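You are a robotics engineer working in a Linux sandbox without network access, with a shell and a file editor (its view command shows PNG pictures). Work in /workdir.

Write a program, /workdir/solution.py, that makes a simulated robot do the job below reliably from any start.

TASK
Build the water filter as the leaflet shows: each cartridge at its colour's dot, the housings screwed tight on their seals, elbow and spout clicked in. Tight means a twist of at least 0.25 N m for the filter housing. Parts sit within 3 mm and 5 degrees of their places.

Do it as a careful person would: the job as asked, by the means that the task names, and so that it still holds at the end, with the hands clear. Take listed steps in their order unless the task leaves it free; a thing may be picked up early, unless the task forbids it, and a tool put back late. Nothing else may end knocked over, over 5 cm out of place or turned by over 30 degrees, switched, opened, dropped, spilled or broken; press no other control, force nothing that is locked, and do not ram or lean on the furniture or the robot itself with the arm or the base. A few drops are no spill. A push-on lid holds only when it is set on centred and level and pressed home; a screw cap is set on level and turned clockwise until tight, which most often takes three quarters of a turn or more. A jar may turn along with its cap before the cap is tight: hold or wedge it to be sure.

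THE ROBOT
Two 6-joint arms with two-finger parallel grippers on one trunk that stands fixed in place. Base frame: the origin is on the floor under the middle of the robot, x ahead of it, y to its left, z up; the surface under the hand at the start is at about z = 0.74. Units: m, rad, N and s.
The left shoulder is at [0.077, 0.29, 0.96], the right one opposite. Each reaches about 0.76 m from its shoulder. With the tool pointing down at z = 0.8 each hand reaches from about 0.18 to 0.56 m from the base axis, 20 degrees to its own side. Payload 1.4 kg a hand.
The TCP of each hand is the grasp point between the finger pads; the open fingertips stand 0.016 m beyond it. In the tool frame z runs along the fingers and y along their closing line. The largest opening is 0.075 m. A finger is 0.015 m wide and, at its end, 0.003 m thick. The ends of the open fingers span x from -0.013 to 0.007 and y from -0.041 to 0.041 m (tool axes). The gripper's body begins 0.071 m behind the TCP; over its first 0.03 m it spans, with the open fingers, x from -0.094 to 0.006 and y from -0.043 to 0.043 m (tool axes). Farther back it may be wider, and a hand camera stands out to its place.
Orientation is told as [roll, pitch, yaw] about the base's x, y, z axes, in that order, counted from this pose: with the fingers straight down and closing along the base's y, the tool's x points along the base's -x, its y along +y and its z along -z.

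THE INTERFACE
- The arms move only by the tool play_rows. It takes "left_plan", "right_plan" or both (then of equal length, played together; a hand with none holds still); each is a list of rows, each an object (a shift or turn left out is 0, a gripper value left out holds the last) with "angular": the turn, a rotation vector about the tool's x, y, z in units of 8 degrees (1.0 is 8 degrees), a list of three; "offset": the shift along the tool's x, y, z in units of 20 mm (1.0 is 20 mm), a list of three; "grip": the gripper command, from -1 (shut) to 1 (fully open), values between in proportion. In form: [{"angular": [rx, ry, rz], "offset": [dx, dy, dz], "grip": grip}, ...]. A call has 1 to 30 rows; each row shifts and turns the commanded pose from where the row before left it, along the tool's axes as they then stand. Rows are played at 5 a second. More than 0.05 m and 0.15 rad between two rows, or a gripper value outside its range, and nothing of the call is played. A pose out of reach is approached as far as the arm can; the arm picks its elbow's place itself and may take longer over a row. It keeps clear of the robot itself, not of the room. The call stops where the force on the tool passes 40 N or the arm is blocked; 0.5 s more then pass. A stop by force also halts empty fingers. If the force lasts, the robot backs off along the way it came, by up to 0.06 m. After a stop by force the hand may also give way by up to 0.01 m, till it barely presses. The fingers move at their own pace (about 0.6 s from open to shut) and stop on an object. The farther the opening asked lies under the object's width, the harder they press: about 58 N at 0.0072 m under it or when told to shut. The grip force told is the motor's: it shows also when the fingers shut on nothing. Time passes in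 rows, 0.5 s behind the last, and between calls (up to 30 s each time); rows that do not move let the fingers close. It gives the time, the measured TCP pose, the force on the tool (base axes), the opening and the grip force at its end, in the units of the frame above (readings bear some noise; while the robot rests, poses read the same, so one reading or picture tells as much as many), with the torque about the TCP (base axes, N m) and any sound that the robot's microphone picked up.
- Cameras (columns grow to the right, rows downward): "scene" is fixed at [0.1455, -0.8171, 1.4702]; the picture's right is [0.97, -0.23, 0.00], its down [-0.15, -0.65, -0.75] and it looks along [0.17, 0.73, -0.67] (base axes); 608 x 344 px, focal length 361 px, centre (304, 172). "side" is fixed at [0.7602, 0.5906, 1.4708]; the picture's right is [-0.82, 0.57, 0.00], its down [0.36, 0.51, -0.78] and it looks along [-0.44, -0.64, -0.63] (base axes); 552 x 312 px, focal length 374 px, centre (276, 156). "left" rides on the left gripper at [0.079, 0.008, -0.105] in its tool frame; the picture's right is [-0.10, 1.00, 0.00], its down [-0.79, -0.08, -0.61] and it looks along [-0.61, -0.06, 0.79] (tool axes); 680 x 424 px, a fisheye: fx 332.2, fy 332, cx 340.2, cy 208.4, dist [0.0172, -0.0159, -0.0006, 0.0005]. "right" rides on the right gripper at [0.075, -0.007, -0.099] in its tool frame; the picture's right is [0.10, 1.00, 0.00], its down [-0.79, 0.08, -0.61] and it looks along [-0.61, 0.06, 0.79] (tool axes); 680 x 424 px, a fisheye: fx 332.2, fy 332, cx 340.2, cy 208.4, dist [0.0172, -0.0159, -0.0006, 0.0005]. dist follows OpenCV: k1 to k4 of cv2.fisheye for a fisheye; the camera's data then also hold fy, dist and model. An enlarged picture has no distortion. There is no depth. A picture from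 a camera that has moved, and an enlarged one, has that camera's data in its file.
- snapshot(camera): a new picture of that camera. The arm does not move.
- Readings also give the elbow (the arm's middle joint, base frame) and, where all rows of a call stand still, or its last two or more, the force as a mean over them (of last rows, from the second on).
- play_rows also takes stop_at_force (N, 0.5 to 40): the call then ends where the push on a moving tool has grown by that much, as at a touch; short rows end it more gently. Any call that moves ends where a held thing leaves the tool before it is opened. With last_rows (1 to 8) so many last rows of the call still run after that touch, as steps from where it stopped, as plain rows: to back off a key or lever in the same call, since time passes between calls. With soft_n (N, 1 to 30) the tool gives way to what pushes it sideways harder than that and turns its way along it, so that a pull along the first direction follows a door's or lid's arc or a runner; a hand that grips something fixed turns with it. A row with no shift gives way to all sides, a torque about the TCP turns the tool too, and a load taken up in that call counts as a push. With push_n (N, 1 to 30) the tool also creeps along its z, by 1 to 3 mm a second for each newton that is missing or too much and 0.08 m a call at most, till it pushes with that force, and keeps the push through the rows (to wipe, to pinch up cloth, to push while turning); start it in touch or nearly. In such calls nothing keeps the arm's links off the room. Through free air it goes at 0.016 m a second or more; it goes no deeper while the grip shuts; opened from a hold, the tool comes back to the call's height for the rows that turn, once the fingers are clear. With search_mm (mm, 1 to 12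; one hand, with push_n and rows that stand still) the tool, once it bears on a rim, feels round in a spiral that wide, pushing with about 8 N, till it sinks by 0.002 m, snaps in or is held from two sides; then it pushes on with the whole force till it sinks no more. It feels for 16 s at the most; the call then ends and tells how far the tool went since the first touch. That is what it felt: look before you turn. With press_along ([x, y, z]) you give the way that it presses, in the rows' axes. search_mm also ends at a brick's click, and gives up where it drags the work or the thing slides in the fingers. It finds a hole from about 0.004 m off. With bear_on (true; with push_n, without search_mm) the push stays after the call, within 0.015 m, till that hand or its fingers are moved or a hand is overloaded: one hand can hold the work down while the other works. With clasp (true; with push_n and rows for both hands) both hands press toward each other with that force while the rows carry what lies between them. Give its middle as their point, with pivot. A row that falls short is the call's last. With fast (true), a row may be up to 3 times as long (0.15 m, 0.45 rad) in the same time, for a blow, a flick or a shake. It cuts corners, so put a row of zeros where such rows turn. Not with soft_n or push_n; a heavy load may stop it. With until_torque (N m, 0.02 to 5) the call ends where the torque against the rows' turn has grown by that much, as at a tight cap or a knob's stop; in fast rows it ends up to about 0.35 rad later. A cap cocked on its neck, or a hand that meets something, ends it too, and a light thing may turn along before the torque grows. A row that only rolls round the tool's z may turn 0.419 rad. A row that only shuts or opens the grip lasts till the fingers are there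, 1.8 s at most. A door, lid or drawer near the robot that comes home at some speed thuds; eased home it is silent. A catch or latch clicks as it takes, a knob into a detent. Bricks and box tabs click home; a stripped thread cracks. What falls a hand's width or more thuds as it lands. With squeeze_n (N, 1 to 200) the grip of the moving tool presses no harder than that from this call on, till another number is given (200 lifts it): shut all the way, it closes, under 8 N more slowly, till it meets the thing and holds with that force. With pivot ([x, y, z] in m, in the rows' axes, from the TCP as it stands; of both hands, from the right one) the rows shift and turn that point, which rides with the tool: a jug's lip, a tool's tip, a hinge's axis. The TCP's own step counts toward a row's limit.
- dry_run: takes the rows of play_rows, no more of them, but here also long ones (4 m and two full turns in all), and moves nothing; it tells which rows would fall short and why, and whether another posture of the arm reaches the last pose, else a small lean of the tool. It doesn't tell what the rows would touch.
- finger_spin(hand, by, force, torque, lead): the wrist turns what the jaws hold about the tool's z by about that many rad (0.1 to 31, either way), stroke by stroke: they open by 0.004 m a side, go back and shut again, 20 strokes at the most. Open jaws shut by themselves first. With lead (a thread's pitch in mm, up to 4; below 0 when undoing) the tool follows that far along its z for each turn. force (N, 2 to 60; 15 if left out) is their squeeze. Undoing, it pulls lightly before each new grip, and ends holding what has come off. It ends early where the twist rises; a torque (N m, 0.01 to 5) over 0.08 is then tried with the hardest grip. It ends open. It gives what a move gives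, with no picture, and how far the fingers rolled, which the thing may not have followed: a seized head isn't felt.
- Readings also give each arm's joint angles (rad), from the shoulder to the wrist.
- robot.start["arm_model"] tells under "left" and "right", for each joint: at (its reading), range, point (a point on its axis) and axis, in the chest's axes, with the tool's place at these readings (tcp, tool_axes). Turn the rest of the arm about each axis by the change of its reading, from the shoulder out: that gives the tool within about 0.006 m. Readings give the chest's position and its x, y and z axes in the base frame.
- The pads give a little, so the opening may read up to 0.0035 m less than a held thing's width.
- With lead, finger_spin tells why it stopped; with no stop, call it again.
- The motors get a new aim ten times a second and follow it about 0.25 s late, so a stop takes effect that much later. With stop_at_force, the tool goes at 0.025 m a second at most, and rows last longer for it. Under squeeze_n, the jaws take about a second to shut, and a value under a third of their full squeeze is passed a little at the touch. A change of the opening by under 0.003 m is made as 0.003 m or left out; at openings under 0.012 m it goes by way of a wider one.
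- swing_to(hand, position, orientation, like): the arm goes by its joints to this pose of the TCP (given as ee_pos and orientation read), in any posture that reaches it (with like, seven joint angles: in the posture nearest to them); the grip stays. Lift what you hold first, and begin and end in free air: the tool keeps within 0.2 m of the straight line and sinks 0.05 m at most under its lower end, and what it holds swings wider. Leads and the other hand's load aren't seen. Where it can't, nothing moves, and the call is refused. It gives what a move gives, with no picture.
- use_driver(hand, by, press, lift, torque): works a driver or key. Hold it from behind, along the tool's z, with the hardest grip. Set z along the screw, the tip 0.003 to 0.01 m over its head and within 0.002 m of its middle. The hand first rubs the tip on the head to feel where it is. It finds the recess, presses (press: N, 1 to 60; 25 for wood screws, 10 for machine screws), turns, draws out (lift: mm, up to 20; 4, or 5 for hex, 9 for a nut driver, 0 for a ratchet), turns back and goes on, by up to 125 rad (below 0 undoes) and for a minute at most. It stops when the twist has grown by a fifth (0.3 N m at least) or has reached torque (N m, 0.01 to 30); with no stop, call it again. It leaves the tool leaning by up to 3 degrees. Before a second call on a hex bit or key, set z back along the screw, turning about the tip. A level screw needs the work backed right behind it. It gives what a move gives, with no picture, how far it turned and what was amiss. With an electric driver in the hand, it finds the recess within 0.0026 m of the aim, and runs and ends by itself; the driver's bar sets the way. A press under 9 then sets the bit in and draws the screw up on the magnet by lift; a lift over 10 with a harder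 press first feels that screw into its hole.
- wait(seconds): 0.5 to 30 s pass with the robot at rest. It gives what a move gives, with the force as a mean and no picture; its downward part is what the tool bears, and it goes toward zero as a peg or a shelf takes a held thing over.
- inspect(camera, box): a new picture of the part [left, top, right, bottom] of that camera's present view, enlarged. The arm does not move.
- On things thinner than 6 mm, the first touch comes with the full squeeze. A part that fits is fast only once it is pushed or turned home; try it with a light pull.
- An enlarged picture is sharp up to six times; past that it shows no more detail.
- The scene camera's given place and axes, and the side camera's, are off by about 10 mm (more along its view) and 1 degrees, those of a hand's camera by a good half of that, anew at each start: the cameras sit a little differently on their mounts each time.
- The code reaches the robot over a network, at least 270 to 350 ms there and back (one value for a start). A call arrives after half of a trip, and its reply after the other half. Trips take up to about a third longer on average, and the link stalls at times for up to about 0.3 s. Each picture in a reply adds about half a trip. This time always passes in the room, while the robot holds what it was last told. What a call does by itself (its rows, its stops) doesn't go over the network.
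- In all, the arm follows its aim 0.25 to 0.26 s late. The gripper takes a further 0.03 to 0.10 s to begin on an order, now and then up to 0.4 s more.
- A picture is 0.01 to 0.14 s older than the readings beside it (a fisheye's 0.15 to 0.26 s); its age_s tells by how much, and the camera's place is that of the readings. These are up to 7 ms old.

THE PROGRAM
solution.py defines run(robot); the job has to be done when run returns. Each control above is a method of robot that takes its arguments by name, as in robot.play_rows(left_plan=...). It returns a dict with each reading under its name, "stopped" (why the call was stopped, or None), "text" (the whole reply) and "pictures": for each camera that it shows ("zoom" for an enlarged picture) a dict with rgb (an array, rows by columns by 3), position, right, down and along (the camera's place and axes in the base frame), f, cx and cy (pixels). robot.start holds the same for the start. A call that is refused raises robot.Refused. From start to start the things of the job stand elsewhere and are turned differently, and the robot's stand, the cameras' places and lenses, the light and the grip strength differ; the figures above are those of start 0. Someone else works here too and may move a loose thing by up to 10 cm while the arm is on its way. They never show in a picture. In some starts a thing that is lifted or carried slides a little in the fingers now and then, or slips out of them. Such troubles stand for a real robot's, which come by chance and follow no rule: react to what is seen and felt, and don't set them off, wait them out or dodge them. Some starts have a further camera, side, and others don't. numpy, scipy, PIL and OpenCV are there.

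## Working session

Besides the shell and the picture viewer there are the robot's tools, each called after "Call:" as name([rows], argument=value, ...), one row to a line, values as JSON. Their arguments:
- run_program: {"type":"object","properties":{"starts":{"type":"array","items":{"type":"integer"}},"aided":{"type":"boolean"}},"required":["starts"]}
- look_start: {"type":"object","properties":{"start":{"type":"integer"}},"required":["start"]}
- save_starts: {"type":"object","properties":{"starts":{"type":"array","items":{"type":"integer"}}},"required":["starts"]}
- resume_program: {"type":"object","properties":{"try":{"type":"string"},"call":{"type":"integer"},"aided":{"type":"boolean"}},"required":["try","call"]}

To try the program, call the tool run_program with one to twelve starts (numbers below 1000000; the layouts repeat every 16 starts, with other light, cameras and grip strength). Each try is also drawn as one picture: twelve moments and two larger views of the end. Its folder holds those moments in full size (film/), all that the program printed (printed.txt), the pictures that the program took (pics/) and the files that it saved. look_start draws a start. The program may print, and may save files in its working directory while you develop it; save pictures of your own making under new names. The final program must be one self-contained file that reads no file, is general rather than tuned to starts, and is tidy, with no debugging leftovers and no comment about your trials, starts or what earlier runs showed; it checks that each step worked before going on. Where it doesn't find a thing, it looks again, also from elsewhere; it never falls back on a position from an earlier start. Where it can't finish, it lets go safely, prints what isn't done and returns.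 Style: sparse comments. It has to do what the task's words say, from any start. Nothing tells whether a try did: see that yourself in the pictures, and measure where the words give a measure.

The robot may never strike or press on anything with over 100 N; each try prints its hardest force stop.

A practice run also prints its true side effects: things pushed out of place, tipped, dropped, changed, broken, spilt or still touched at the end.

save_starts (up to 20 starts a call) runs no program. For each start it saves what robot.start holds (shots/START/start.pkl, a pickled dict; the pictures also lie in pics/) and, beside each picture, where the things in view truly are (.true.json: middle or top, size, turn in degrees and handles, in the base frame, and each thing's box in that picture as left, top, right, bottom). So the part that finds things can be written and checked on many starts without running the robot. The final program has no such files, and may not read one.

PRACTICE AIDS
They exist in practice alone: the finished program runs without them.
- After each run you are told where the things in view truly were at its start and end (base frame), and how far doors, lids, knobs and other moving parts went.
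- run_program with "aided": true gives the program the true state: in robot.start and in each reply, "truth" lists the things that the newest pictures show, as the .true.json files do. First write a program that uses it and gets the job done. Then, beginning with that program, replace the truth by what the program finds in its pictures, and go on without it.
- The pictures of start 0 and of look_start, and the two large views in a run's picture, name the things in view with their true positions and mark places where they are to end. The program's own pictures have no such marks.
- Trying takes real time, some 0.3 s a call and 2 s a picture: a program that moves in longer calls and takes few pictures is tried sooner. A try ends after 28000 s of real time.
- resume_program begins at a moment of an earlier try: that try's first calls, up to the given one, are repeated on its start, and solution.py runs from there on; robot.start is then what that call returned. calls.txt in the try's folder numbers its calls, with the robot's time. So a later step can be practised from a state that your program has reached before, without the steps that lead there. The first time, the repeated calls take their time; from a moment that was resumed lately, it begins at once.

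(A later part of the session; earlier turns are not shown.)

```bash
cd /workdir && ls && wc -l src/*.py && cat mk.sh && cat exp9.py && cat src/dev1.py
```

```text
__pycache__
exp1.py
exp2.py
exp3.py
exp4.py
exp5.py
exp6.py
exp7.py
exp8.py
exp9.py
mk.sh
pics
runs
shots
solution.py
src
start0
tmp
   189 src/a_core.py
    79 src/b_cam.py
   270 src/c_edge.py
    93 src/d_shapes.py
    58 src/dev0.py
    85 src/dev1.py
   272 src/e_arm.py
   279 src/e_parts.py
   145 src/f_rig.py
    88 src/g_cal.py
   205 src/g_map.py
   164 src/h_job.py
   242 src/i_see.py
   179 src/j_plan.py
   186 src/k_hands.py
   294 src/l_job.py
  2828 total
#!/bin/sh
# mk.sh [-c checkpoint.pkl] extra files
cd /workdir
if [ "$1" = "-c" ]; then python -c "import base64,sys;print('STATE=',base64.b64encode(open(sys.argv[1],'rb').read()))" $2 > tmp/state.py; shift; shift; S=tmp/state.py; fi
cat src/[a-z]_*.py $S "$@" > solution.py && python -m py_compile solution.py
def run(robot):
    c=begin(Job,robot)
    persist=c.persist
    c.persist=lambda step,*parts: None if (parts[0].done if parts else c.dots is not None) else persist(step,*parts)
    try:
        c.build()
    except Exception:
        note(traceback.format_exc()); print('EXC'); save(c)
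    try: c.stand_back()
    except Exception: note(traceback.format_exc()); print('EXC2')
    finish()
import pickle, time, base64, zlib, traceback
np.set_printoptions(precision=4, suppress=True, linewidth=200)
LOG=[]; NOTE=open('note.txt','w') if 'NOFILE' not in globals() else None; NCALL=[0]
def note(*a):
    print(f'[{NCALL[0]}]',*a,file=NOTE,flush=True)
def packview(v):
    d={k:x for k,x in v.__dict__.items() if k not in ('soft','blocked','cache','arm')}
    d['arm']=v.arm.name; d['rgb']=cv2.imencode('.png',v.rgb)[1]
    return d
def drawfit(fit,name):
    out={}
    for view,place,rows,uv,n in fit.outlines():
        im=out.setdefault(id(view),view.rgb[:,:,::-1].copy())
        if len(rows):
            d,g=best_edges(*edge_peaks(view,uv,n,rows,2*view.zoom**.5),0,2*view.zoom**.5)
            for p,dd,gg in zip(uv,d,g):
                cv2.circle(im,tuple(int(round(a*4)) for a in p),5,(0,255,0) if abs(dd)<1.2 and gg>0.25 else (0,0,255),-1,cv2.LINE_AA,2)
    ims=list(out.values()); h=max(i.shape[0] for i in ims)
    cv2.imwrite(f'f{NCALL[0]:03d}_{name}.jpg',np.hstack([cv2.copyMakeBorder(i,0,h-i.shape[0],0,0,0) for i in ims]))
class Spy:
    def __init__(s,robot): s.r=robot; s.start=robot.start; s.Refused=robot.Refused; s.job=None; s.truth=None
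    def __getattr__(s,name):
        def f(**k):
            NCALL[0]+=1
            r=getattr(s.r,name)(**k)
            if r.get('truth'): s.truth=r['truth']
            LOG.append(dict(n=NCALL[0],wall=time.time(),cpu=time.process_time(),name=name,k={a:(len(b) if a.endswith('plan') else b) for a,b in k.items()},r={a:b for a,b in r.items() if a not in('pictures',)}))
            if r.get('stopped'): note('STOPPED',r['stopped'])
            for line in r.get('text','').splitlines():
                if any(w in line.lower() for w in ('click','sound','thud','heard','crack','microphone')): note('SOUND',line,[a for a in r if 'left' not in a and 'right' not in a])
            return r
        return f
def plain(o,job,top=False):
    if not top:
        if any(o is a for a in job.arms): return ('@arm',o.name)
        if any(o is t for t in job.things): return ('@thing',[o is t for t in job.things].index(True))
    if isinstance(o,(list,tuple)): return ('@seq',type(o).__name__,[plain(x,job) for x in o])
    if isinstance(o,dict): return ('@dict',[(plain(k,job),plain(v,job)) for k,v in o.items()])
    if type(o).__name__ in globals() and hasattr(o,'__dict__'):
        d={k:v for k,v in o.__dict__.items() if k not in('robot','fit','cache','soft','blocked','rgb','views') and not callable(v)}
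        return ('@obj',type(o).__name__,{k:plain(v,job) for k,v in d.items()})
    return o
def revive(o,job):
    if isinstance(o,tuple):
        if o[0]=='@arm': return job.arms[HANDS.index(o[1])]
        if o[0]=='@thing': return job.things[o[1]]
        if o[0]=='@seq': return (list if o[1]=='list' else tuple)(revive(x,job) for x in o[2])
        if o[0]=='@dict': return {revive(k,job):revive(v,job) for k,v in o[1]}
        if o[0]=='@obj':
            x=globals()[o[1]].__new__(globals()[o[1]]); x.__dict__.update({k:revive(v,job) for k,v in o[2].items()})
            if o[1]=='View': x.blocked=np.full((x.h,x.w),9.,np.float32)
            return x
    return o
def save(job):
    S=dict(n=NCALL[0],job=plain(job,job,True),arms=[plain(a,job,True) for a in job.arms],things=[plain(t,job,True) for t in job.things])
    open(f'ck{NCALL[0]:04d}.pkl','wb').write(zlib.compress(pickle.dumps(S))); note('CHECKPOINT')
def load(cls,robot,data):
    S=pickle.loads(zlib.decompress(data)); job=cls.__new__(cls); NCALL[0]=S['n']
    job.arms=[Arm.__new__(Arm) for _ in HANDS]; job.things=[globals()[t[1]].__new__(globals()[t[1]]) for t in S['things']]
    for x,o in zip(job.arms+job.things,S['arms']+S['things']): x.__dict__.update({k:revive(v,job) for k,v in o[2].items()})
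    for a in job.arms: a.__dict__.setdefault('trim',np.zeros(6))
    for t in job.things: t.__dict__.setdefault('mounted',False)
    job.__dict__.update({k:revive(v,job) for k,v in S['job'][2].items() if k not in('arms','things')}); job.robot=robot
    return job
def begin(cls,robot):
    robot=Spy(robot)
    job=load(cls,robot,base64.b64decode(STATE)) if 'STATE' in globals() else cls(robot)
    play=job.play
    def played(arm,aims,*a,**k):
        try: return play(arm,aims,*a,**k)
        finally: LOG[-1].update(arm=arm.name,aim=np.array(aims)[-1],reading=arm.reading.copy(),T=arm.T,J=arm.motors.jacobian(arm.reading,arm.motors.fk(arm.reading)[:3,3]))
    job.play=played
    return job
def true_of(job,name,cam='scene'):
    """true things by name, in the true base's frame (mm), with yaw"""
    r=job.call('snapshot',camera=cam); th=r.get('truth') or []
    b=[t for t in th if 'base' in t['name']]
    if b: job.trueB=pose(rot(EZ*np.radians(b[0]['yaw'])),b[0]['centre'][:2]+[.74])
    return [(t['name'][:14],(apply(inv(job.trueB),t['centre'])*1000).round(1).tolist(),t.get('yaw'),t.get('size')) for t in th if name in t['name']]
def finish():
    pickle.dump(LOG,open('log.pkl','wb'))
SHOTS=[]
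def shot(c,at,flush=False,size=.045):
    ims=[c.look(a,at,size).rgb[:,:,::-1] for a in c.arms]; SHOTS.append(cv2.resize(np.vstack(ims),(300,600),interpolation=cv2.INTER_AREA))
    if flush: cv2.imwrite(f's{NCALL[0]:03d}.jpg',np.hstack(SHOTS)); SHOTS.clear()
```

```bash
cd /workdir && cat src/a_core.py src/b_cam.py src/e_arm.py
```

```text
from contextlib import suppress
from functools import lru_cache
from itertools import islice, permutations

import cv2
import numpy as np
from scipy.ndimage import maximum_filter1d, minimum_filter1d
from scipy.spatial.transform import Rotation

TABLE, BACK = 0.74, 0.04
EX, EY, EZ = np.eye(3)
DOWN = np.diag([-1.0, 1.0, -1.0])
HANDS = ('left', 'right')


# ---------------------------------------------------------------- geometry

def dot(a, b):
    return np.einsum('...i,...i->...', a, b)


def lengths(v):
    return np.sqrt(dot(v, v))


def unit(v):
    return v / (lengths(v)[..., None] + 1e-12)


def norm(v):
    return float(np.linalg.norm(v))


def rot(v):
    v = np.asarray(v, float)
    if v.ndim == 1:
        return cv2.Rodrigues(v.reshape(3, 1))[0]
    return Rotation.from_rotvec(v.reshape(-1, 3)).as_matrix().reshape(v.shape + (3,))


def rotvec(R):
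    return Rotation.from_matrix(R[..., :3, :3]).as_rotvec()


def pose(R=None, p=(0, 0, 0)):
    R, p = np.eye(3) if R is None else np.asarray(R, float), np.asarray(p, float)
    T = np.zeros(np.broadcast_shapes(R.shape[:-2], p.shape[:-1]) + (4, 4))
    T[..., :3, :3], T[..., :3, 3], T[..., 3, 3] = R, p, 1
    return T


def shift(p):
    return pose(None, p)


def spin(angle, axis=EZ):
    return pose(rot(np.asarray(angle, float)[..., None] * axis))


def inv(T):
    R = np.swapaxes(T[..., :3, :3], -1, -2)
    return pose(R, -(R @ T[..., :3, 3:])[..., 0])


def apply(T, p):
    """Points under a pose; several poses put their index first."""
    p = np.asarray(p, float)
    turned = p @ np.swapaxes(T[..., :3, :3], -1, -2)
    return turned + (T[..., :3, 3] if p.ndim == 1 else T[..., None, :3, 3])


def wrap(a):
    return (a + np.pi) % (2 * np.pi) - np.pi


def nudge(x):
    """A pose from a shift and a rotation vector."""
    return pose(rot(x[3:6]), x[:3])


def frame(z, x, p=(0, 0, 0)):
    """The pose with this z axis whose x axis lies nearest to x."""
    z = unit(z)
    y = unit(np.cross(z, x))
    x = np.cross(y, z)
    return pose(np.stack(np.broadcast_arrays(x, y, z), -1), p)


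def tool_down(p, yaw=0.0, pitch=0.0):
    """Fingers down; a positive pitch swings them forward, away from the camera."""
    return shift(p) @ spin(yaw) @ spin(pitch, -EY) @ pose(DOWN)


def backed(tool, distance=BACK):
    return tool @ shift(-distance * EZ)


def raised(T, height):
    return shift(height * EZ) @ T


def blend(A, B, t):
    t = np.asarray(t, float)[..., None]
    R = A[:3, :3] @ rot(t * rotvec(A[:3, :3].T @ B[:3, :3]))
    return pose(R, A[:3, 3] + t * (B[:3, 3] - A[:3, 3]))


def gap(A, B):
    """Distance and angle between two poses."""
    return norm(A[:3, 3] - B[:3, 3]), norm(rotvec(A[:3, :3].T @ B[:3, :3]))


def angle_about(axis, a, b):
    return np.arctan2(dot(axis, np.cross(a, b)), dot(a, b) - dot(axis, a) * dot(axis, b))


def turned(v, axis, angle):
    c, s = np.cos(angle)[..., None], np.sin(angle)[..., None]
    return v * c + np.cross(axis, v) * s + axis * dot(axis, v)[..., None] * (1 - c)


def ramp(x, low, high):
    return np.clip((x - low) / (high - low), 0, 1)


def grid(*values):
    return [g.ravel() for g in np.meshgrid(*values, indexing='ij')]


class Chain:
    """Kinematics of one arm: a yaw, three parallel pitches and a two-axis wrist."""
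    USED = [0, 1, 3, 4, 5, 6]

    def __init__(self, model, chest):
        pick = lambda key: np.array(model[key], float)[self.USED]
        self.q0, self.limits = pick('at'), pick('range')
        self.point = apply(chest, pick('point'))
        self.axis = unit(pick('axis') @ chest[:3, :3].T)
        R = Rotation.from_matrix(np.array(model['tool_axes']).T).as_matrix()
        self.home = chest @ pose(R, model['tcp'])
        self.wrist = self.point[5] + self.axis[5] * (self.axis[5] @ (self.point[4] - self.point[5]))

    def frames(self, q):
        out, T = [], np.eye(4)
        for i in range(6):
            R = rot((q[..., i, None] - self.q0[i]) * self.axis[i])
            T = T @ pose(R, self.point[i] - R @ self.point[i])
            out.append(T)
        return out

    def fk(self, q):
        return self.frames(np.asarray(q, float))[-1] @ self.home

    def axes(self, q):
        """A point on each joint's axis, and the axis."""
        F = np.stack(self.frames(q), -3)
        turn = lambda v: (F[..., :3, :3] @ v[:, :, None])[..., 0]
        return turn(self.point) + F[..., :3, 3], turn(self.axis)

    def jacobian(self, q, at):
        points, axes = self.axes(q)
        return np.hstack([np.cross(axes, at - points), axes]).T

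    def ik(self, T):
        """Elbow-up joint angles; not a number where the pose is too far away."""
        ax, pt, n = self.axis, self.point, self.axis[1]
        G = T @ inv(self.home)
        wrist = apply(G, self.wrist) - pt[0]
        yaw = angle_about(ax[0], self.wrist - pt[0], wrist)
        wrist, z, x = (turned(v, ax[0], -yaw) for v in (wrist, G[..., :3, :3] @ ax[5], G[..., :3, :3] @ ax[4]))
        sense = np.sign(np.cross(ax[4], ax[5]) @ n)
        side = sense * (np.arcsin(np.clip(z @ n, -1, 1)) - np.arcsin(ax[5] @ n))
        total = angle_about(n, turned(ax[5], ax[4], side), z)
        roll = angle_about(ax[5], ax[4], turned(turned(x, n, -total), ax[4], -side))
        flat = lambda v: v - n * dot(n, v)[..., None]
        goal = flat(wrist + pt[0] + turned(pt[3] - self.wrist, n, total) - pt[1])
        upper, fore = flat(pt[2] - pt[1]), flat(pt[3] - pt[2])
        c = (dot(goal, goal) - upper @ upper - fore @ fore) / (2 * norm(upper) * norm(fore))
        bend = angle_about(n, upper, fore)
        elbow = np.sign(bend) * np.arccos(np.where(np.abs(c) > 1, np.nan, c)) - bend
        lift = angle_about(n, upper + turned(fore, n, elbow), goal)
        d = np.stack([yaw, lift, elbow, total - lift - elbow, side, roll], -1)
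        mid = self.limits.mean(1)
        return mid + wrap(self.q0 + d - mid)

    def margin(self, q):
        """Least distance of a joint from its end (rad); negative where out of reach."""
        room = np.minimum(q - self.limits[:, 0], self.limits[:, 1] - q) - [0, 0, 0.45, 0, 0.15, 0]
        return np.nan_to_num(room.min(-1), nan=-1.0)


# ---------------------------------------------------------------- pictures

class View:
    """A picture with its lens; T is the camera's pose as read."""

    def __init__(self, pic):
        self.rgb = np.asarray(pic['rgb'])
        self.h, self.w = self.rgb.shape[:2]
        self.f = np.array([pic['f'], pic.get('fy', pic['f'])], float)
        self.c = np.array([pic['cx'], pic['cy']], float) - 0.5
        self.k = np.array(pic['dist'], float) if pic.get('model') == 'fisheye' else None
        R = np.array([pic['right'], pic['down'], pic['along']], float).T
        self.T = pose(Rotation.from_matrix(R).as_matrix(), pic['position'])
        self.zoom = max(1.0, self.f[0] / 332) if self.k is None else 1.0
        self.blocked = np.full((self.h, self.w), 9.0, np.float16)

    @property
    @lru_cache(4)
    def soft(self):
        return cv2.GaussianBlur(self.rgb.astype(np.float32), (0, 0), 0.7)

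    def slopes(self, blur):
        img = cv2.GaussianBlur(self.soft, (0, 0), blur)
        gx, gy = (cv2.Sobel(img, cv2.CV_32F, a, 1 - a, scale=blur / 4) for a in (1, 0))
        return gx, gy, img @ np.float32(LIGHT)

    def edges(self):
        """The strength of sharp edges round each pixel, as a tensor of their directions."""
        gx, gy = (cv2.Sobel(self.soft, cv2.CV_32F, a, 1 - a, scale=0.25) for a in (1, 0))
        tensor = np.dstack([each @ np.float32(LIGHT) for each in (gx * gx, gx * gy, gy * gy)])
        size = tensor[..., 0] + tensor[..., 2] + 1e-6
        sharp = np.sqrt(size) - cv2.erode(np.sqrt(size), np.ones((5, 5), np.uint8))
        worth = ramp(sharp / (0.7 + self.grain() + 0.01 * self.soft @ np.float32(LIGHT)), 0.6, 2.5)
        return cv2.GaussianBlur(tensor * (worth / size)[..., None], (0, 0), 1.5)

    @lru_cache(4)
    def grain(self):
        step = self.soft[::5, 2:] - self.soft[::5, :-2]
        return float(np.sqrt(np.median((step * step).mean(-1))))

    def clear(self, uv, depth):
        """Whether points lie in the picture and nothing known stands before them."""
        u, v = np.round(uv[..., 0]).astype(int), np.round(uv[..., 1]).astype(int)
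        ok = (u > 2) & (v > 2) & (u < self.w - 3) & (v < self.h - 3)
        if self.k is not None:
            ok &= lengths(uv - self.c) < 1.06 * self.f[0]
        return ok & (depth < self.blocked[np.clip(v, 0, self.h - 1), np.clip(u, 0, self.w - 1)])

    def bend(self, th):
        t = th * th
        return th * (1 + t * (self.k[0] + t * (self.k[1] + t * (self.k[2] + t * self.k[3]))))

    def pixel(self, p):
        """Pixels of points in the camera's frame."""
        if self.k is None:
            return self.c + self.f * p[..., :2] / np.maximum(p[..., 2:], 1e-4)
        r = np.hypot(p[..., 0], p[..., 1]) + 1e-12
        th = np.arctan2(r, p[..., 2])
        d = np.where(th < 1.4, self.bend(np.minimum(th, 1.4)), 3.0)
        return self.c + self.f * p[..., :2] * (d / r)[..., None]

    def ray(self, uv):
        m = (np.asarray(uv, float) - self.c) / self.f
        if self.k is None:
            return unit(np.concatenate([m, np.ones_like(m[..., :1])], -1))
        d = lengths(m)[..., None] + 1e-12
        th = d.copy()
        for _ in range(6):
            th = th + (d - self.bend(th))
        return np.concatenate([m / d * np.sin(th), np.cos(th)], -1)

    def project(self, p):
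        return self.pixel(apply(inv(self.T), p))

    def on_plane(self, uv, z):
        d = self.ray(uv) @ self.T[:3, :3].T
        return self.T[:3, 3] + d * (z - self.T[2, 3]) / np.minimum(d[..., 2:], -1e-3)


# ---------------------------------------------------------------- the arms

OPEN = 0.075
BAND = np.array([3.3, 12.5, 9, 9.5, 6, 5.5]) * 1e-3
STIFFNESS = np.array([80.0, 80, 80, 10, 10, 10])
FRICTION = BAND * STIFFNESS
FLEX = np.array([0, 0.3, 0.3, 5, 5, 5]) * 1e-3
BACKLASH = np.array([2.5, 1.5, 0.4, 0.4, 1.0, 0.5]) * 1e-3

# Balls round the links: the link, its place before and over the shoulder with all joints at zero, radius.
LINK_BALLS = np.array([
    [0, -0.02, -0.04, 0.05], [0, 0, 0, 0.05], [1, 0, 0.07, 0.045], [1, 0, 0.14, 0.045], [1, 0, 0.2, 0.048],
    [1, 0, 0.264, 0.058], [2, -0.05, 0.28, 0.052], [2, -0.06, 0.34, 0.043], [2, -0.06, 0.4, 0.043],
    [2, -0.06, 0.455, 0.043], [2, -0.06, 0.509, 0.048], [3, -0.085, 0.545, 0.038], [3, -0.112, 0.583, 0.044],
    [3, -0.06, 0.583, 0.044]])
LINK_MASS = np.array([0, 0, 0.3, 0.3, 0.3, 0.3, 0.2, 0.2, 0.2, 0.2, 0.2, 0.2, 0.25, 0.4])
# Balls in a finger: x, distance behind its inner face, z, radius.
FINGER_BALLS = np.array([[x, y, z, r] for z, y, r, xs in (
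    (0.0135, 0.001, 0.0025, (0.004, -0.0035)), (0.005, 0.0015, 0.0032, (0.003, -0.005, -0.012)),
    (-0.004, 0.003, 0.004, (0.002, -0.009, -0.02)), (-0.015, 0.0045, 0.005, (0.001, -0.013, -0.027)),
    (-0.027, 0.008, 0.007, (-0.001, -0.018, -0.035)), (-0.042, 0.012, 0.01, (-0.004, -0.027, -0.05)),
    (-0.06, 0.016, 0.013, (-0.006, -0.033, -0.06, -0.085))) for x in xs])
BODY_BALLS = np.array(
    [[x, y, -0.082, 0.014] for x in np.linspace(-0.083, -0.005, 5) for y in (-0.032, 0.032)]
    + [[x, y, -0.086, 0.017] for x in (-0.079, -0.044, -0.009) for y in (-0.011, 0.011)]
    + [[-0.044, 0, -0.12, 0.042], [0.008, 0, -0.128, 0.016], [0.034, 0, -0.128, 0.016], [0.06, 0, -0.128, 0.016],
       [0.091, 0, -0.121, 0.032]])


def hand_balls(width):
    balls = np.vstack([FINGER_BALLS, FINGER_BALLS * [1, -1, 1, 1], BODY_BALLS])
    side = np.repeat([0.5, -0.5, 0], [len(FINGER_BALLS)] * 2 + [len(BODY_BALLS)])
    return balls[:, :3] + (side * width)[..., None] * EY, balls[:, 3]


class Arm:
    """One arm: its readings, its commanded joints, and how its true joints differ from the read ones."""

    def __init__(self, name, start):
        self.name, self.side = name, 1 if name == 'left' else -1
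        self.chest = pose(Rotation.from_matrix(np.array(start['chest axes']).T).as_matrix(), start['chest position'])
        self.model = start['arm_model'][name]
        self.chain = self.motors = Chain(self.model, self.chest)
        zero = self.chain.frames(np.zeros(6))
        shoulder = apply(zero[1], self.chain.point[1])
        self.links = [(int(k), apply(inv(zero[int(k)]), shoulder + self.chest[:3, :3] @ [x, 0, z]))
                      for k, x, z, _ in LINK_BALLS]
        self.offset, self.trim, self.flex, self.backlash = np.zeros(6), np.zeros(6), FLEX, BACKLASH
        self.read(start)
        self.lens = View(start['pictures'][name])
        self.mount = inv(self.chain.fk(self.reading)) @ self.lens.T
        self.aim, self.sense, self.torque = self.reading.copy(), np.zeros(6), np.zeros(6)
        self.held, self.grasp, self.span = None, None, 0.0

    def read(self, reply):
        q = np.array(reply[self.name + '_joint angles'])[Chain.USED]
        R = Rotation.from_euler('xyz', reply[self.name + '_orientation']).as_matrix() @ DOWN
        T = self.motors.fk(q)
        weight = np.array([3.0, 3.0, 3.0, 0.8, 0.8, 0.8]) * 1e3
        J = self.motors.jacobian(q, T[:3, 3]) * weight[:, None]
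        miss = np.r_[reply[self.name + '_ee_pos'] - T[:3, 3], rotvec(R @ T[:3, :3].T)] * weight
        self.reading = q + np.linalg.solve(J.T @ J + np.eye(6) * 1e6, J.T @ miss)
        self.width = reply[self.name + '_gripper_width']
        self.force = np.array(reply[self.name + '_force'])
        self.moment = np.array(reply[self.name + '_moment'])

    def footing(self, x):
        """A small move of the whole arm about its foot."""
        return shift(self.motors.point[0]) @ nudge(x) @ shift(-self.motors.point[0])

    def link_places(self, frames):
        return np.stack([apply(frames[k], p) for k, p in self.links], -2)

    def weight_torque(self, q):
        frames = self.chain.frames(q)
        hand = apply(frames[-1] @ self.chain.home, [-0.035, 0, -0.09])
        places = np.concatenate([self.link_places(frames), hand[..., None, :]], -2)
        borne = np.r_[LINK_MASS, 0.75] * (np.r_[LINK_BALLS[:, 0], 5] >= np.arange(6)[:, None])
        points, axes = self.chain.axes(q)
        lever = borne @ places - borne.sum(1)[:, None] * points
        return dot(np.cross(lever, -9.81 * EZ), axes)

    def error(self, q, sense):
        """sense: the way that each joint last moved. The trim holds near the posture in which it was measured."""
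        return self.offset + self.trim + self.flex * (self.weight_torque(q) - self.torque) - self.backlash * sense

    @property
    def q(self):
        return self.reading + self.error(self.reading, self.sense)

    @property
    def T(self):
        return self.chain.fk(self.q)

    def strength(self, q, at, way=-EZ):
        """The hardest push at a point that the soft joints give before the robot takes the arm for blocked."""
        points, axes = self.chain.axes(q)
        lead = axes * (dot(np.cross(axes, at - points), way) / STIFFNESS)[..., None]
        trail = np.cross(lead, self.chain.fk(q)[..., None, :3, 3] - points).sum(-2)
        return 1 / np.maximum(lengths(trail) / 0.1, lengths(lead.sum(-2)) / 0.3)

    def balls(self, q, width=None, load=None):
        """Middles and radii of the balls round the links, the hand and its load."""
        hand, radii = hand_balls(self.width if width is None else width)
        if load is None and self.held:
            load = self.held.balls_from(self.grasp)
        if load is not None and len(load):
            hand, radii = np.vstack([hand, load[:, :3]]), np.r_[radii, load[:, 3]]
        frames = self.chain.frames(q)
        places = np.concatenate([self.link_places(frames), apply(frames[-1] @ self.chain.home, hand)], -2)
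        return places, np.r_[LINK_BALLS[:, 3], radii]


# ---------------------------------------------------------------- the room

class Solid:
    """A box (three half sizes) or a cylinder along z (radius and half length)."""

    def __init__(self, T, half):
        self.T, self.half = T, np.asarray(half, float)

    def moved(self, T):
        return Solid(T @ self.T, self.half)

    def distance(self, p):
        x, y, z = np.moveaxis(np.abs((p - self.T[:3, 3]) @ self.T[:3, :3]), -1, 0)
        d = [each - half for each, half in zip([x, y, z] if len(self.half) == 3 else [np.sqrt(x * x + y * y), z], self.half)]
        return np.sqrt(sum(np.maximum(each, 0) ** 2 for each in d)) + np.minimum(np.max(d, 0), 0)


def box(low, high):
    low, high = np.asarray(low, float), np.asarray(high, float)
    return Solid(shift((low + high) / 2), (high - low) / 2)


def rod(a, b, r):
    a, b = np.asarray(a, float), np.asarray(b, float)
    return Solid(frame(b - a, [0.3, 0.9, 0.1], (a + b) / 2), [r, norm(b - a) / 2])


def ball_gaps(a, ra, b, rb):
    """Least gap between two sets of balls, for each pose."""
    if a.ndim == 3 and len(a) > 50:
        b = np.broadcast_to(b, a.shape[:1] + b.shape[-2:])
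        return np.concatenate([ball_gaps(a[k:k + 50], ra, b[k:k + 50], rb) for k in range(0, len(a), 50)])
    square = dot(a, a)[..., :, None] + dot(b, b)[..., None, :] - 2 * a @ np.swapaxes(b, -1, -2)
    return (np.sqrt(np.abs(square, out=square), out=square) - (ra[:, None] + rb)).min((-1, -2))


def arm_gaps(a, ra, b, rb):
    """The same for the two arms, whose links the robot keeps farther apart than their hands."""
    padded = lambda r: r + 0.013 * (np.arange(len(r)) < len(LINK_BALLS))
    return ball_gaps(a, padded(ra), b, padded(rb))


def solid_gaps(places, radii, solids, far=0.05):
    """Least gap between balls and the table or these solids, for each pose."""
    flat, r = places.reshape(-1, 3), np.broadcast_to(radii, places.shape[:-1]).ravel()
    least = np.minimum(flat[:, 2] - r - TABLE, far)
    square = dot(flat, flat)
    for solid in solids:
        c = solid.T[:3, 3]
        near = np.flatnonzero(square - 2 * flat @ c + c @ c < (norm(solid.half) + r + far) ** 2)
        least[near] = np.minimum(least[near], solid.distance(flat[near]) - r[near])
    return least.reshape(places.shape[:-1]).min(-1)


TRUNK = [box([-0.08, -0.455, 0.795], [0.17, 0.455, 0.868]), rod([-0.04, 0, 0.86], [-0.04, 0, 1.7], 0.04)]


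class Space:
    """The free room of one arm among solids and the other arm."""

    def __init__(self, arm, solids, other=None, width=None, load=None):
        self.arm, self.solids, self.width, self.load = arm, TRUNK + list(solids), width, load
        self.other = other

    def clearance(self, q, margin=0.02):
        q = np.atleast_2d(q)
        out = np.full(len(q), -1.0)
        reachable = np.flatnonzero(self.arm.chain.margin(q) > margin)
        for part in np.array_split(reachable, len(reachable) // 400 + 1):
            if not len(part):
                continue
            places, radii = self.arm.balls(q[part], self.width, self.load)
            least = solid_gaps(places[:, 4:], radii[4:], self.solids)
            hand = len(LINK_BALLS)
            least = np.minimum(least, ball_gaps(places[:, hand:], radii[hand:], places[:, :9], radii[:9]))
            if self.other is not None:
                least = np.minimum(least, arm_gaps(places, radii, *self.other))
            out[part] = least
        return out

    def clearance_at(self, T):
        return self.clearance(self.arm.chain.ik(T))

    def passable(self, a, b, need):
        """need: the clearance wanted at a, on the way, and at b."""
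        length = joint_length(b - a)
        t = np.linspace(0, 1, int(length / 0.015) + 3)
        wanted = np.minimum(need[1], np.minimum(need[0] + 0.15 * t * length, need[2] + 0.15 * (1 - t) * length))
        q = a + t[:, None] * (b - a)
        return all((self.clearance(q[k::4], -0.5) >= wanted[k::4]).all() for k in (2, 0, 1, 3) if k < len(q))

    def route(self, a, b, rng, room=0.02):
        """Joint waypoints of a free way from a to b, or None."""
        nodes = np.array([a, b])
        blocked, checked = set(), set()
        for batch in range(5):
            need = np.minimum(self.clearance(nodes, -0.5) - 0.002, room)
            cost = joint_length(nodes[:, None] - nodes) + 0.03 + 4 * (room - need)
            for _ in range(150):
                for i, j in blocked:
                    cost[i, j] = cost[j, i] = np.inf
                way = shortest_way(cost)
                if way is None:
                    break
                for i, j in zip(way[:-1], way[1:]):
                    if (i, j) in checked:
                        continue
                    if not self.passable(nodes[i], nodes[j], (need[i], room, need[j])):
                        blocked.add((i, j))
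                        break
                    checked.add((i, j))
                else:
                    return nodes[way]
            nodes = np.vstack([nodes, self.detours(a, b, rng, room + 0.005, batch),
                               *(self.exits(end, rng, room, batch) for end in (a, b))])
        return None

    def detours(self, a, b, rng, room, wider):
        chain, n = self.arm.chain, 120
        t = np.clip(rng.uniform(-0.4, 1.4, (n, 1)), 0, 1)
        T = chain.fk(a + t * (b - a) + rng.normal(0, 0.08 * wider, (n, 6)))
        T[:, :3, 3] += (rng.normal(0, 0.02 + 0.02 * wider, (n, 3)) + EZ * rng.uniform(0, 0.16, (n, 1))
                        - T[:, :3, 2] * rng.uniform(0, 0.08, (n, 1)))
        q = chain.ik(T)
        return q[self.clearance(q) >= room][:14 + 8 * wider]

    def exits(self, q, rng, room, wider):
        """Freer postures that can be got to straight from a narrow place."""
        T, here = self.arm.chain.fk(q), self.clearance(q, -0.5)[0]
        if here > room + 0.005:
            return np.zeros((0, 6))
        near = q + rng.normal(size=(200, 6)) * rng.uniform(0.02, 0.25, (200, 1))
        if not wider:
            near = self.arm.chain.ik(np.array([move(T, d) for move in (backed, raised) for d in (0.03, 0.06, 0.12)]))
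        free = self.clearance(near)
        order = [k for k in np.argsort(joint_length(near - q) - 8 * np.minimum(free, room + 0.005))[:25] if free[k] > here + 0.003]
        good = (near[k] for k in order if self.passable(q, near[k], (here - 0.002, room, free[k] - 0.002)))
        return np.reshape(list(islice(good, 3)), (-1, 6))


def joint_length(dq):
    return np.sqrt(((dq * [0.5, 0.5, 0.4, 0.25, 0.2, 0.15]) ** 2).sum(-1))


def shortest_way(cost):
    """Nodes from the first to the second."""
    total, before = cost[0].copy(), np.zeros(len(cost), int)
    for _ in range(4):
        through = total[:, None] + cost
        better = through.min(0) < total - 1e-9
        before[better], total[better] = through.argmin(0)[better], through.min(0)[better]
    if not np.isfinite(total[1]):
        return None
    way = [1]
    while way[-1]:
        way.append(int(before[way[-1]]))
    return way[::-1]
```

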